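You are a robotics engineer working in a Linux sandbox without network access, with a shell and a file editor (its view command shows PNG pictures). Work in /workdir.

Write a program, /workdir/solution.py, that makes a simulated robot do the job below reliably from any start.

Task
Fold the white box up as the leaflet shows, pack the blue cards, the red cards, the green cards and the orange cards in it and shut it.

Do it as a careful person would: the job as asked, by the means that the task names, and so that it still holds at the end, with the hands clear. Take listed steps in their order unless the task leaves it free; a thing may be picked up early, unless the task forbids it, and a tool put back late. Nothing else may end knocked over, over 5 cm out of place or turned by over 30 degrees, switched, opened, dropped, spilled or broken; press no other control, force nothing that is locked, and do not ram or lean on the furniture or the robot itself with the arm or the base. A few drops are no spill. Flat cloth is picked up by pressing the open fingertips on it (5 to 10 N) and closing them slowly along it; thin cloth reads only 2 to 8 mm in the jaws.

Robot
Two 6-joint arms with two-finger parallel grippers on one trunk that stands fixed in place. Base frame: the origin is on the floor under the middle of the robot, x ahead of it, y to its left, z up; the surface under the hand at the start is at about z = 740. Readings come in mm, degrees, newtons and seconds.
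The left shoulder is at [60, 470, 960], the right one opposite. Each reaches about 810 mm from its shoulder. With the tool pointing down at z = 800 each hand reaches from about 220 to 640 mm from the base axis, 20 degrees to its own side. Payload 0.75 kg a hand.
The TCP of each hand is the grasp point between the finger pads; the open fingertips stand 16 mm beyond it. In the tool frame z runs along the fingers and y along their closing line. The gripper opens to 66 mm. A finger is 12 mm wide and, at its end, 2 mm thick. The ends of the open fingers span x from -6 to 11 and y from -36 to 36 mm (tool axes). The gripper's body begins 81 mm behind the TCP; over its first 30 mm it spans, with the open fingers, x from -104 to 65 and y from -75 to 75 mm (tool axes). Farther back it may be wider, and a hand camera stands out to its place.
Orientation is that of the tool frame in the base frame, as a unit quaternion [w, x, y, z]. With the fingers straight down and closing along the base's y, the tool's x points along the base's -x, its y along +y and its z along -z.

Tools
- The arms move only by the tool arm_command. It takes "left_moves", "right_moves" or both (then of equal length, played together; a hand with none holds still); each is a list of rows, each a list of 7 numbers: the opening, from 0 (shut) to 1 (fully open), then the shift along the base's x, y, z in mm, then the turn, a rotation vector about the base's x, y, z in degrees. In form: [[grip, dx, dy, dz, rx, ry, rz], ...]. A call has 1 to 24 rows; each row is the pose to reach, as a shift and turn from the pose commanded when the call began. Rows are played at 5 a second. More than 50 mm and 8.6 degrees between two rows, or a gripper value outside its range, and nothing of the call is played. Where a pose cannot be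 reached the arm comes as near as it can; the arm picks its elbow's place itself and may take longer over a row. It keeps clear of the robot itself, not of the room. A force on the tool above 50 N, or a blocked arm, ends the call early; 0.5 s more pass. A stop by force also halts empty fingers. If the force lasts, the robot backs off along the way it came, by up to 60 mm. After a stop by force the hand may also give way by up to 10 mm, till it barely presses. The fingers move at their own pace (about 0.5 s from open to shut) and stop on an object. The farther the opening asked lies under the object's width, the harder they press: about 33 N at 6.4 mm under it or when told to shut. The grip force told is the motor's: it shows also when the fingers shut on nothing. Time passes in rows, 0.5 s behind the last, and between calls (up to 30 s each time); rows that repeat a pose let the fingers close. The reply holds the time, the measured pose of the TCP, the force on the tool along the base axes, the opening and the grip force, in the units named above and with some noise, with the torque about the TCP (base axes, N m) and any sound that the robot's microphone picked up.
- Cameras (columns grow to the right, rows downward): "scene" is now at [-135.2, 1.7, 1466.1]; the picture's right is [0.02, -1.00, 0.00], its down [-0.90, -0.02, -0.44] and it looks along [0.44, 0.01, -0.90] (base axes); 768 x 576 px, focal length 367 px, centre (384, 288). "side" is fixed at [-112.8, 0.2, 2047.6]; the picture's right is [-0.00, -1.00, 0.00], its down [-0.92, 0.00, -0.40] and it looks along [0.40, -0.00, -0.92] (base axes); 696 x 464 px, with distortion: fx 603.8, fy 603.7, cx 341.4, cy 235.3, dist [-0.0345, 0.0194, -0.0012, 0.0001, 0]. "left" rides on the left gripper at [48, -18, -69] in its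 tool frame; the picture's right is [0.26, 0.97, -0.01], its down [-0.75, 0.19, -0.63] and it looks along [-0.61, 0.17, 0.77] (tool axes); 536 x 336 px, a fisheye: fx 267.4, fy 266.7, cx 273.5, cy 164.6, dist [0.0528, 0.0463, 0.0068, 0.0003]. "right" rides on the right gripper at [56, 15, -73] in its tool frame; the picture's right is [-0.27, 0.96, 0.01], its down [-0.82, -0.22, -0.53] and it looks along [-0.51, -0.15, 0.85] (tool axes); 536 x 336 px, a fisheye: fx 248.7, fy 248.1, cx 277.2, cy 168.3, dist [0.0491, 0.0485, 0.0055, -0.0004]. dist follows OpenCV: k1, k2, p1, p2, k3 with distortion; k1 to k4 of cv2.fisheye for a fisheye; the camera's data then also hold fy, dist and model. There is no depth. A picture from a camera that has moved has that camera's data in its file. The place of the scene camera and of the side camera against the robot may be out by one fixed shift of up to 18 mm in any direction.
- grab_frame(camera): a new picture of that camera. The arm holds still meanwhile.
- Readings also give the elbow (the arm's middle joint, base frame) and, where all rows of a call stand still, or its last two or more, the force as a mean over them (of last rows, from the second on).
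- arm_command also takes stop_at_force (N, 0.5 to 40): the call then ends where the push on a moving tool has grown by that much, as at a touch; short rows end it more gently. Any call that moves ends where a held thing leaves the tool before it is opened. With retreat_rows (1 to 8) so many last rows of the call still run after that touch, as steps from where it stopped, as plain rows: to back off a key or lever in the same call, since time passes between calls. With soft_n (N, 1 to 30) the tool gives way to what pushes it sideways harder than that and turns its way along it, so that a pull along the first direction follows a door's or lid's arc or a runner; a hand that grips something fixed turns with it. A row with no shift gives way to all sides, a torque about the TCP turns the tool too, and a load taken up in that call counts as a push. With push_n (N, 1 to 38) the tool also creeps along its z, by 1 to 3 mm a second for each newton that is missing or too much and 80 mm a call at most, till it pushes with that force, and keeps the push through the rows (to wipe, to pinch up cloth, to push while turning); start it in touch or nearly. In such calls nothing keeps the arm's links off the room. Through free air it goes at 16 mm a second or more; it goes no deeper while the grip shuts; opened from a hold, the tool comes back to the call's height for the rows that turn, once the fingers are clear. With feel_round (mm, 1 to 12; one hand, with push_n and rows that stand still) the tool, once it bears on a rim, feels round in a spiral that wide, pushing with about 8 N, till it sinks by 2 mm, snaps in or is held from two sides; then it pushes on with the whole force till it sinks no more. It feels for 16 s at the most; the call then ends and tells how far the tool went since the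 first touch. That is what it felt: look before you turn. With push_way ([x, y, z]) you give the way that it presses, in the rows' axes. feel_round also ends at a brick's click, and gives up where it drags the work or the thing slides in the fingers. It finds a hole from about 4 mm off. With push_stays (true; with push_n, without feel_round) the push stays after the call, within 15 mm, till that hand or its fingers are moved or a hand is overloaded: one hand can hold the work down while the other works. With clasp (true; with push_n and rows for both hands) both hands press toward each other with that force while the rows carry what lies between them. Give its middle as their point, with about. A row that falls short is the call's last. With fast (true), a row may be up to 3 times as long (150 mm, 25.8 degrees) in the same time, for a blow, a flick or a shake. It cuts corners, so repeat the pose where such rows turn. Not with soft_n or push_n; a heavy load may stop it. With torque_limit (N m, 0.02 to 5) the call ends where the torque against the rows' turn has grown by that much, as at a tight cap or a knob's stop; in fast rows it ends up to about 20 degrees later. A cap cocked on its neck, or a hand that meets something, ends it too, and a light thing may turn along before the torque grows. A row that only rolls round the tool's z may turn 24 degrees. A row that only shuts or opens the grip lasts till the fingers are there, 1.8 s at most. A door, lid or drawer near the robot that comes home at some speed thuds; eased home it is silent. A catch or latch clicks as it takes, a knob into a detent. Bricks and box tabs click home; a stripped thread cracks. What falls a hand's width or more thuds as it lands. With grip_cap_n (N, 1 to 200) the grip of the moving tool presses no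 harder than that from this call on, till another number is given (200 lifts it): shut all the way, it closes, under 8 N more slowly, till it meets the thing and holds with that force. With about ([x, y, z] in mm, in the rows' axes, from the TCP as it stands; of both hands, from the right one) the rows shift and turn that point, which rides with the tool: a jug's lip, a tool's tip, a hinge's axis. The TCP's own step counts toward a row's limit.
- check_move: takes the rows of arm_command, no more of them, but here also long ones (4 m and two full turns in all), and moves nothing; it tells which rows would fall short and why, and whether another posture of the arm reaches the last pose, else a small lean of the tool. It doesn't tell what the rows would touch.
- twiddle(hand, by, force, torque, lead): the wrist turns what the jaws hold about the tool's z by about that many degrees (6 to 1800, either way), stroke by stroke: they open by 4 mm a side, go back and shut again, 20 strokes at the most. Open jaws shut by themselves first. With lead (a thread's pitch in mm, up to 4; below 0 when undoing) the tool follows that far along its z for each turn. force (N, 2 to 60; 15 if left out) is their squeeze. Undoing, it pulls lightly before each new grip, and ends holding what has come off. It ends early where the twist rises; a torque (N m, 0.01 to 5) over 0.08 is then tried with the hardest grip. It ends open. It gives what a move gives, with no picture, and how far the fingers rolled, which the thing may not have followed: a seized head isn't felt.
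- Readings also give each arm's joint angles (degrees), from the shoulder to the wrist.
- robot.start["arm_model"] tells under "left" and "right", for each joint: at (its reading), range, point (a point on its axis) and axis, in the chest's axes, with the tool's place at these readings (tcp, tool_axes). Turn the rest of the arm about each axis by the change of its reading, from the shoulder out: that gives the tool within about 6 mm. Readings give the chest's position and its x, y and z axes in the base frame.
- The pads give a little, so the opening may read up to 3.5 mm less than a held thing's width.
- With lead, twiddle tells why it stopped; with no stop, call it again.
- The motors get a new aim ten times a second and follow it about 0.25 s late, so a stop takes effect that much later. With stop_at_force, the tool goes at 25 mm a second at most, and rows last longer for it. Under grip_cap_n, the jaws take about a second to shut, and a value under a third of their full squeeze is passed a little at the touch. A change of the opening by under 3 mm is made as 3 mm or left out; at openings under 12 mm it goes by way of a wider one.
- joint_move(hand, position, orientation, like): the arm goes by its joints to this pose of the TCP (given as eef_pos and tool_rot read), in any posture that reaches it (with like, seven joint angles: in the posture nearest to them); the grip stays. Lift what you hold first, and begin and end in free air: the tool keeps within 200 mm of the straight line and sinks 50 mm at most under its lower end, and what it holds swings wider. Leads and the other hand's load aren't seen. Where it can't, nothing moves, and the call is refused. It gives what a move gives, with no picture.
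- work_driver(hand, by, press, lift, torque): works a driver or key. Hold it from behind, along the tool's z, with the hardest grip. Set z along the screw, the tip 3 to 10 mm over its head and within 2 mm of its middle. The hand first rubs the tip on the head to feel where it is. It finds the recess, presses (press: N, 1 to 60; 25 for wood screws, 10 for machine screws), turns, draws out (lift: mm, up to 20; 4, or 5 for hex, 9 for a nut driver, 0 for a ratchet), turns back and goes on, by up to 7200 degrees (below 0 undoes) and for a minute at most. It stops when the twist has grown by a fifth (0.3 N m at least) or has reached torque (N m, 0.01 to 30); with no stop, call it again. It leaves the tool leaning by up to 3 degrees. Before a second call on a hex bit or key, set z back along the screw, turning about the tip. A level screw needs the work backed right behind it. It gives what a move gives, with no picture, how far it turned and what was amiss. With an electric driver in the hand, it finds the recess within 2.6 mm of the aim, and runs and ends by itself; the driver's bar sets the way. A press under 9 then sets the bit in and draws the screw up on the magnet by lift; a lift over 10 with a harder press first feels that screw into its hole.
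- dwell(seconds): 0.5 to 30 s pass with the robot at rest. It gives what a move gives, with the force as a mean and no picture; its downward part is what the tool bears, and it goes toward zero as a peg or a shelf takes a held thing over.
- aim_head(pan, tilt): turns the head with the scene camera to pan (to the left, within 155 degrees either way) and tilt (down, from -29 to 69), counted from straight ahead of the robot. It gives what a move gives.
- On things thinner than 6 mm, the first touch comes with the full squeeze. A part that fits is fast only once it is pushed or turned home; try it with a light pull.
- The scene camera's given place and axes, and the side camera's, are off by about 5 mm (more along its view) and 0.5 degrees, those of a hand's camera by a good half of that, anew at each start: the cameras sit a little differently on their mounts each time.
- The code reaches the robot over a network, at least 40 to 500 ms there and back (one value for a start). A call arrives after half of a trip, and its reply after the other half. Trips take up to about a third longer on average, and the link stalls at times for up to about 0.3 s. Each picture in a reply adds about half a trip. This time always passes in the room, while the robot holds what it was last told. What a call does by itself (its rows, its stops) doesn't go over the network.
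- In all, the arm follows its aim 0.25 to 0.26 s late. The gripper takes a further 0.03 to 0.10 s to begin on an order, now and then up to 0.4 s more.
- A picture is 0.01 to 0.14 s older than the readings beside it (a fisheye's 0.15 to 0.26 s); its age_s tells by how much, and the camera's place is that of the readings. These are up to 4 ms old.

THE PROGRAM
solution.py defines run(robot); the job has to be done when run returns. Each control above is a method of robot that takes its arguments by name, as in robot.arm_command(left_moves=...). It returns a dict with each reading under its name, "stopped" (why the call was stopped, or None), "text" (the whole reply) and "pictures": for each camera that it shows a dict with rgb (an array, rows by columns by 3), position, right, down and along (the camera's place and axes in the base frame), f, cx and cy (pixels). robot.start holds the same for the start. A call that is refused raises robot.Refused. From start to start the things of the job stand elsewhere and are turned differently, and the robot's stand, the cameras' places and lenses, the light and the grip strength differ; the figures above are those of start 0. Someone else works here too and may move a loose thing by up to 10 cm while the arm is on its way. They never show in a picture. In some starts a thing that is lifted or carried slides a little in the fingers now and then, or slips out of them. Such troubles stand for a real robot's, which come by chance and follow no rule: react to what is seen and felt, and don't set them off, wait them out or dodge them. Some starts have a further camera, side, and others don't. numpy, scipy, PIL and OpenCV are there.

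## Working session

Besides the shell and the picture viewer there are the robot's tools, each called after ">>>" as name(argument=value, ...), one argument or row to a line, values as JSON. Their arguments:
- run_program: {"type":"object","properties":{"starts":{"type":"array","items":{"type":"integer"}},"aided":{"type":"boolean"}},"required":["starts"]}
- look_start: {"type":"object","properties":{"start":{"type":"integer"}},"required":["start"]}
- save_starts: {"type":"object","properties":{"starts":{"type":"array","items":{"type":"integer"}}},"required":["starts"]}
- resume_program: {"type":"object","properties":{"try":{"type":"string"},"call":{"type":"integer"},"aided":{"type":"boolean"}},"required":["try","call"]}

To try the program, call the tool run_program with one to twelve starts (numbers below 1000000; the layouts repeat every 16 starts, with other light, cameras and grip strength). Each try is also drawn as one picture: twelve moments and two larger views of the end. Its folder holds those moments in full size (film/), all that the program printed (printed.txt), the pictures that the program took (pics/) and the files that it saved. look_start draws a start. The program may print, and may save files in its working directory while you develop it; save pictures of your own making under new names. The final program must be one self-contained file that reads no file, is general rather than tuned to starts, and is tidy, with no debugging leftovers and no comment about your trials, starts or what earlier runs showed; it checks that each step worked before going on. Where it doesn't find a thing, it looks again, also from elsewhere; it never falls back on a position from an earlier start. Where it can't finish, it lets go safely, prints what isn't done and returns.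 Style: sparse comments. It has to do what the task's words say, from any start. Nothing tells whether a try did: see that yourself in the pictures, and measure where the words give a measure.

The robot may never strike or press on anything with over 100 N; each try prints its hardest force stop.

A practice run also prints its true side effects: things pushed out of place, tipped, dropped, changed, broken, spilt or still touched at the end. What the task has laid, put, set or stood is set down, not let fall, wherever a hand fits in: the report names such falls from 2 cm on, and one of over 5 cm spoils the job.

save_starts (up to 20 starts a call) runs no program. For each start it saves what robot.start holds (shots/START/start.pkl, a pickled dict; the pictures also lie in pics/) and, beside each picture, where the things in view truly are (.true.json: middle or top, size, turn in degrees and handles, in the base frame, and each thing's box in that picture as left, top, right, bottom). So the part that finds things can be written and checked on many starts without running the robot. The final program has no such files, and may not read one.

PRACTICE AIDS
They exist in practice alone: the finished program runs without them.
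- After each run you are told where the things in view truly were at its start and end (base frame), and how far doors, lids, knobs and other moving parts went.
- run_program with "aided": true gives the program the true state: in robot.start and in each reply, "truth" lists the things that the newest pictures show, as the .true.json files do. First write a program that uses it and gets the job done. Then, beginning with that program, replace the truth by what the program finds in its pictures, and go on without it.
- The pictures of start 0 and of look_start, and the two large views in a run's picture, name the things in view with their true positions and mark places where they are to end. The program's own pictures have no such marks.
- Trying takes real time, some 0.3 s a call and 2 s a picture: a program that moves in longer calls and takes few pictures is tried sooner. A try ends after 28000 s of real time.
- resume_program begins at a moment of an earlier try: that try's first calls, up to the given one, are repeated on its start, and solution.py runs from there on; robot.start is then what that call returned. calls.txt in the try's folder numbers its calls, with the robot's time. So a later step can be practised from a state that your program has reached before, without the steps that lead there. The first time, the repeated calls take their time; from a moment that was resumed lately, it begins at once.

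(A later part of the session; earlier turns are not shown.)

```bash
cd /workdir; cat build; cat dry | head -30; cat tr | head -60
```

```text
#!/usr/bin/env python3
# ./build            -> final solution.py (debug lines stripped)
# ./build e3 [RUN:ckpt] -> dev build with dev/hook.py and dev/e3.py (main(job, resumed)); prints try/call to resume
import sys,glob,re,zlib,base64,pickle,os
os.chdir('/workdir')
src=''.join(open(f).read() for f in sorted(glob.glob('src/*.py')))
open('dev/lib.py','w').write(src+open('dev/hook.py').read().replace("open('log.txt', 'w')","__import__('sys').stdout"))
if len(sys.argv)==1:
    src=''.join(l for l in src.splitlines(True) if not re.match(r'\s*(DBG|SHOW|CKPT|PIC|KEEP)\(',l))
else:
    res=None
    if len(sys.argv)>2:
        r,c=sys.argv[2].split(':'); d=sorted(glob.glob(f'runs/{r}' if '_' in r else f'runs/{r}_*'))[-1]; b=open(f'{d}/ck_{c}.pkl','rb').read()
        res=(c,base64.b64encode(zlib.compress(b)).decode()); print('resume',d,'call',pickle.loads(b)[0])
    src+=open('dev/hook.py').read()+'RESUME = %r\n'%(res,)+'UNTIL = %r\nTRIES = %s\n'%(os.environ.get('UNTIL'),os.environ.get('TRIES',3))+open('dev/prim.py').read()+open(f'dev/{sys.argv[1]}.py').read()
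compile(src,'solution.py','exec')
open('solution.py','w').write(src)
#!/usr/bin/env python3
# kinematic dry run of the dev build: prints calls with tight reach/limits/clearance
import sys,os,pickle,inspect,numpy as np
os.chdir('/tmp'); G={'__name__':'sol'}; exec(compile(open('/workdir/solution.py').read(),'solution.py','exec'),G); globals().update({k:v for k,v in G.items() if k[:2]!='__'})
from scipy.spatial import cKDTree
def boxpts(x,y,z):
    g=np.array(np.meshgrid(*[np.linspace(a,b,2+int(abs(b-a)/14)) for a,b in (x,y,z)])).reshape(3,-1).T
    return g[((g==g.min(0))|(g==g.max(0))).any(1)]
BODY=np.vstack([boxpts((-30,50),(-68,68),(-111,-81)),boxpts((-35,35),(-36,36),(-235,-111)),boxpts((-104,-30),(-25,25),(-135,-75))])
def cloud(arm,pose,gap):
    f=[[3.2+sx*(5+.21*d),s*(gap/2+t*(2+.45*d)),16-d] for d in range(0,81,10) for s in(1,-1) for sx in(1,-1) for t in(0,1)]
    c=np.array([52,-17*arm.side,-71])+boxpts((-13,13),(-13,13),(-13,13))
    return apply(pose,np.vstack([f,c,BODY]))
NF=72
class R0: start=pickle.load(open('/workdir/shots/0/start.pkl','rb'))
job=Job(R0); rig=job.rig; M=int(os.environ.get('MIRROR',1)); job.box=Box(frame((430,-60*M,742),np.diag([1,M,1.])))
job.lid_arm,job.front_arm=[rig.arms[h] for h in HANDS[::M]]; job.table_edge=(0,float(os.environ.get('EDGE',250)))
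rec={h:[] for h in HANDS}; order=Arm.order
def o2(s,aim):
    p=order(s,aim); rec[s.hand].append((aim,p,s.q)); return p
Arm.order=o2
class Fake:
    t=0;n=0;Refused=KeyError
    def arm_command(s,**kw):
        n=max(map(len,rec.values())); s.t+=n*.2+.8; s.n+=1; w=dict(reach=0,lim=999,trunk=999,hands=999,low=999,j5=999,row=0)
        for h in HANDS:
            if h+'_moves' in kw:
                m=np.diff(np.array([[0]*7]+kw[h+'_moves']),axis=0); w['row']=max(w['row'],norm(m[:,1:4],axis=1).max())
        for k in range(n):
            C=[]
#!/usr/bin/env python3
# ./tr RUN_start ckpt a b : both tips in that checkpoint's box frame for calls a..b
import sys; sys.path.insert(0,'/workdir/dev')
from t7 import *
d=sorted(glob.glob(f'runs/{sys.argv[1]}'))[0]
L,K=pickle.load(open(d+'/log.pkl','rb'))
n,st=pickle.load(open(d+f'/ck_{sys.argv[2]}.pkl','rb')); job=lib._unpack(st,{'spy':None})
Bi=inv(job.box.pose)
for n,name,kw,r in L:
    if int(sys.argv[3])<=n<=int(sys.argv[4]) and name!='grab_frame':
        s=''
        for a in (job.front_arm,job.lid_arm):
            a.read(r); s+=' %s%s g%.0f F%s'%(a.hand[0].upper() if a.hand+'_moves' in kw else a.hand[0],lib._I(apply(Bi@a.pose,TIP)),a.gap,lib._I(Bi[:3,:3]@r[a.hand+'_ft_force']))
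        lib._S['truth'].update({x['name']:x for x in r.get('truth',[])})
        print(n,s,lib.TRUTH())
```

```bash
cd /workdir && cat dev/hook.py dev/all.py; cat sub.py; ls runs | tail -8; sed -n 30,80p dry
```

```text
import pickle, base64, zlib, traceback
np.set_printoptions(precision=1, suppress=True, linewidth=220)
_LOG = open('log.txt', 'w')
_S = dict(n=0, truth={}, log=[])
def DBG(*a):
    print(_S['n'], *[round(float(x), 1) if isinstance(x, (float, np.floating)) else x for x in a], file=_LOG, flush=True)
_SHORT = lambda n: n.replace('white box ', '').replace('right ', 'R').replace('left ', 'L').replace('front ear', 'fe').replace('back ear', 'be').replace('lid wing', 'wing').replace(' wall', '').replace('wall ', '').replace('lid flap', 'flap')
def TRUTH():
    t = _S['truth']
    if 'white box' not in t: return ''
    b = t['white box']
    now = np.r_[b['centre'], b['yaw'], b['tilt']]; moved = abs(now - _LAST.get('@', 0)).max() > 1.5
    if moved: _LAST['@'] = now
    return '| ' + (_I(now) + ' ') * int(moved) + ' '.join('%s=%.0f' % (_SHORT(k), v['now']) for k, v in sorted(t.items()) if 'now' in v and _changed(k, v['now']))
def SHOW(job, tag, arm, finger=0):
    Bi = inv(job.box.pose); tip = TIP + [0, finger * np.sign(np.linalg.det(Bi)) * arm.gap / 2, 0]
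    a, b = apply(Bi @ arm.aim.pose, tip), apply(Bi @ arm.pose, tip)
    DBG(tag, _I(b), 'd' + _I(b - a), 'F' + _I(Bi[:3, :3] @ _S['r'][arm.hand + '_ft_force']), 'g%.1f' % arm.gap, TRUTH())
class _Spy:
    def __init__(s, robot): s._r = robot; s.Refused = robot.Refused; s.start = robot.start; s._see(robot.start)
    def _see(s, r):
        if 'truth' in r: _S['truth'].update({x['name']: x for x in r['truth']})
        if 'left_eef_pos' in r: _S['r'] = r
    def __getattr__(s, name):
        f = getattr(s._r, name)
        def g(**kw):
            r = f(**kw); _S['n'] += 1; s._see(r)
            for p in r['pictures'].values(): p['n'] = _S['n']
            _S['log'].append((_S['n'], name, kw, r))
            ex = [l[:260] for l in r['text'].split('\n') if not l.startswith(('left_', 'right_', 'chest', 'head pan', 'time:', 'left joints', 'right joints', 'taken', 'every row', 'stops so far', 'stopped in'))]
            if ex or r['stopped']: DBG('  !!', (r['stopped'] or '')[:90], ex)
            return r
        return g
_KEEP = []
def KEEP(tag, **kw): _KEEP.append((_S['n'], tag, pickle.loads(pickle.dumps(_pack({**kw, 'truth': _S['truth']}, {})))))
def _pack(o, memo):
    if type(o).__name__ in globals() and type(o) is globals()[type(o).__name__] and hasattr(o, '__dict__'):
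        if isinstance(o, _Spy): return ('@spy',)
        if isinstance(o, View): return ('@view', o.data.get('n'), o.pose, o.pivot, o.doubt)
        if id(o) in memo: return ('@ref', id(o))
        memo[id(o)] = 1
        return ('@obj', id(o), type(o).__name__, _pack(o.__dict__, memo))
    if isinstance(o, dict): return {k: _pack(v, memo) for k, v in o.items()}
    if isinstance(o, list): return [_pack(v, memo) for v in o]
    return o
def _unpack(o, memo):
    if isinstance(o, tuple) and o and isinstance(o[0], str) and o[0][0] == '@':
        if o[0] == '@spy': return memo['spy']
        if o[0] == '@ref': return memo[o[1]]
        if o[0] == '@view':
            if 'pics' not in memo: return None
            v = View(memo['pics'][o[1]]); v.pose, v.pivot, v.doubt = o[2:]; return v
        x = memo[o[1]] = object.__new__(globals()[o[2]]); x.__dict__.update(_unpack(o[3], memo)); return x
    if isinstance(o, dict): return {k: _unpack(v, memo) for k, v in o.items()}
    if isinstance(o, list): return [_unpack(v, memo) for v in o]
    return o
def SLUG(n): return n.replace('folding the ', '').replace('packing the ', '').replace(' cards', '').split(' the ')[0].replace(' ', '')
def CKPT(job, name):
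    name = SLUG(name)
    DBG('== CKPT', name, 't=%d' % _S['r']['time'], TRUTH())
    pickle.dump((_S['n'], _pack(job, {})), open('ck_%s.pkl' % name, 'wb'))
def PIC(job, *cams):
    for c in cams: KEEP('pic', view=job.rig.view(c if isinstance(c, str) else c.hand), box=job.box)
    pass
def run(robot):
    spy = _Spy(robot)
    try:
        if RESUME:
            _S['n'], st = pickle.loads(zlib.decompress(base64.b64decode(RESUME[1])))
            job = _unpack(st, {'spy': spy})
        else: job = Job(spy)
        main(job, RESUME and RESUME[0])
    except Exception:
        DBG(' '.join(l.strip() for l in traceback.format_exc().split('\n') if '^^' not in l).replace('File "solution.py",', '')[-500:]); print('EXC')
    finally:
        pickle.dump((_S['log'], _KEEP), open('log.pkl', 'wb'))
_TN = {'far side': 'right side', 'near side': 'left side', 'front': 'front wall', 'top': 'wall top', 'inner': 'inner wall', 'back': 'back wall', 'lid': 'lid', 'flap': 'lid flap', 'far wing': 'right lid wing', 'near wing': 'left lid wing',
       'far front ear': 'right front ear', 'near front ear': 'left front ear', 'far back ear': 'right back ear', 'near back ear': 'left back ear'}
def TANG(job):
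    sw = (lambda n: n) if np.linalg.det(job.box.pose) > 0 else (lambda n: n.replace('right', '#').replace('left', 'right').replace('#', 'left'))
    return {k: _S['truth']['white box ' + sw(v)] for k, v in _TN.items() if 'white box ' + sw(v) in _S['truth']}
def TPOSE(job):
    t = _S['truth']['white box']
    return frame([*t['centre'][:2], 0], rot(UP * wrap(t['yaw'], 180)))
def CHEAT(job, cam='scene'):
    PIC(job, cam); now = TPOSE(job)
    if not hasattr(job, '_t0'): job._t0 = inv(now) @ job.box.pose
    job.box = Box(now @ job._t0, {**job.box.angles, **{k: v['now'] for k, v in TANG(job).items()}})
_LAST = {}
def _changed(k, v):
    if abs(_LAST.get(k, 0) - v) < 1.5: return False
    _LAST[k] = v; return True
def _I(v): return '(' + ' '.join('%d' % round(x) for x in v) + ')'
def ERR(job):
    if 'white box' not in _S['truth']: return ' '.join('%s=%d' % (''.join(w[0] for w in k.split()) if ' ' in k else k, v) for k, v in job.box.angles.items() if _changed('v' + k, v / 3))
    T = TPOSE(job); d = np.r_[job.box.pose[:2, 3] - T[:2, 3], 0]
    if not hasattr(job, '_d0'): job._d0 = d
    bad = ['%s%+d' % (''.join(w[0] for w in k.split()) if ' ' in k else k, job.box.angles[k] - v['now']) for k, v in TANG(job).items() if abs(job.box.angles[k] - v['now']) > 6]
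    return 'err %.1f %.1f y%.1f ' % (*(d - job._d0)[:2], wrap(heading(job.box.pose[:, 0]) - heading(T[:, 0]))) + ' '.join(bad) + TRUTH()
def PERR(job, c, p):
    t = _S['truth'].get(c + ' cards')
    if not t: return '%s%s s%.1f' % (c[0], _I([*p.place[:2], heading(p.pose[:, 0])]), p.score)
    size = sorted(t['size']); yaw = t['yaw'] + 90 * (t['size'][1] > t['size'][0])
    return '%s%s s%.1f' % (c[0], _I([*(p.place - job._d0 - t['centre'])[:2], wrap(heading(p.pose[:, 0]) - yaw, 180), p.size[1] - size[1]]), p.score)
def main(job, resumed):
    steps = job.steps(); names = [SLUG(s[0]) for s in steps]
    for s in steps[names.index(resumed) + 1 if resumed else 0:]:
        job.insist(*s, tries=TRIES)
        if SLUG(s[0]) == UNTIL: return
    job.park(); DBG('DONE'); print('DONE')
def sub(f,a,b,n=1):
    import glob
    f=glob.glob('/workdir/src/'+f+'*')[0] if '/' not in f else '/workdir/'+f.lstrip('./')
    s=open(f).read(); assert a in s,(f,a); open(f,'w').write(s.replace(a,b,n))
def between(f,a,b,new):
    import glob
    f=glob.glob('/workdir/src/'+f+'*')[0] if '/' not in f else '/workdir/'+f.lstrip('./')
    s=open(f).read(); i=s.index(a); j=s.index(b,i) if b else len(s); open(f,'w').write(s[:i]+new+s[j:])
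041_start16
041_start4
042_start1
042_start11
042_start13
042_start16
042_start2
042_start4
            C=[]
            for h,a in rig.arms.items():
                aim,p,q=rec[h][k] if rec[h] else (a.aim,a.command,a.q); C.append((cloud(a,aim.pose,aim.gap),cloud(a,p,aim.gap)))
                if not rec[h]: continue
                w['reach']=max(w['reach'],*[norm(apply(x,[0,0,-200])-a.points[1]) for x in(p,aim.pose)])
                w['lim']=min(w['lim'],(q-a.limits[:,0])[[0,1,3,4,5]].min(),(a.limits[:,1]-q).min()); w['j5hi']=max(w.get('j5hi',0),q[4]); w['j5']=min(w['j5'],q[4])
                w['trunk']=min(w['trunk'],*[np.maximum(c[:,0]-187,c[:,2]-860).min() for c in C[-1]]); w['low']=min(w['low'],C[-1][0][NF:,2].min()-job.box.pose[2,3])
            w['hands']=min(w['hands'],*[cKDTree(C[0][j]).query(C[1][j])[0].min() for j in(0,1)])
        bad={k:int(v) for k,v in w.items() if {'reach':v>578,'lim':v<8,'trunk':v<10,'hands':v<18,'low':v<30,'j5':v<15,'j5hi':v>118,'row':v>47}[k]}
        if bad or len(sys.argv)>1: print(s.n,[h[0] for h in HANDS if rec[h]],STEP[0],'>'.join('%s:%d'%(f.function,f.lineno-f.frame.f_code.co_firstlineno) for f in inspect.stack()[4:-5][::-1]),bad)
        for r in rec.values(): r.clear()
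        return dict(stopped=None,text='')
    def __getattr__(s,n): return lambda **k:dict(stopped=None,text='')
rig.robot=Fake()
def take(r):
    for a in rig.arms.values(): a.measured=a.q-a.offset; a.gap=a.aim.gap or (54 if any(f.function=='carry_pack' for f in inspect.stack(0)) else 8)
    return r
rig.take=take
for k in 'DBG SHOW CKPT PIC KEEP CHEAT'.split(): G[k]=lambda *a,**k:None
G['DRY']=True; G['ERR']=G['PERR']=lambda *a:''; STEP=['']
G['expect']=lambda c,m:(None if c or 'reach' not in m else print('!!',m))
def look(s,*c): s.withdraw(s.front_arm,s.lid_arm)
def fp(s):
    s.park()
    if not s.packs: s.packs={c:Pack(frame((x,y,742),rot(UP*a)),1) for c,(x,y,a) in zip(HUES,eval(os.environ.get('PACKS','(296,-354,15),(373,264,-36),(515,-391,20),(445,348,-11)')))}
ins=Job.insist
def insist(s,w,act,chk,*a,**k): STEP[0]=SLUG(w); ins(s,w,act,chk and (lambda *a:(chk(*a),True)[1]),*a,**k)
Job.look=look; Job.confirm=Job.locate=lambda s:None; Job.find_packs=fp; Job.inspect=lambda *a:True; Job.insist=insist; job.park(); RESUME=('finding',)
if 'dry_patch' in G: G['dry_patch'](job)
main(job,RESUME[0]); print('dry ok: %d moves, %d s'%(rig.robot.n,rig.robot.t))
```

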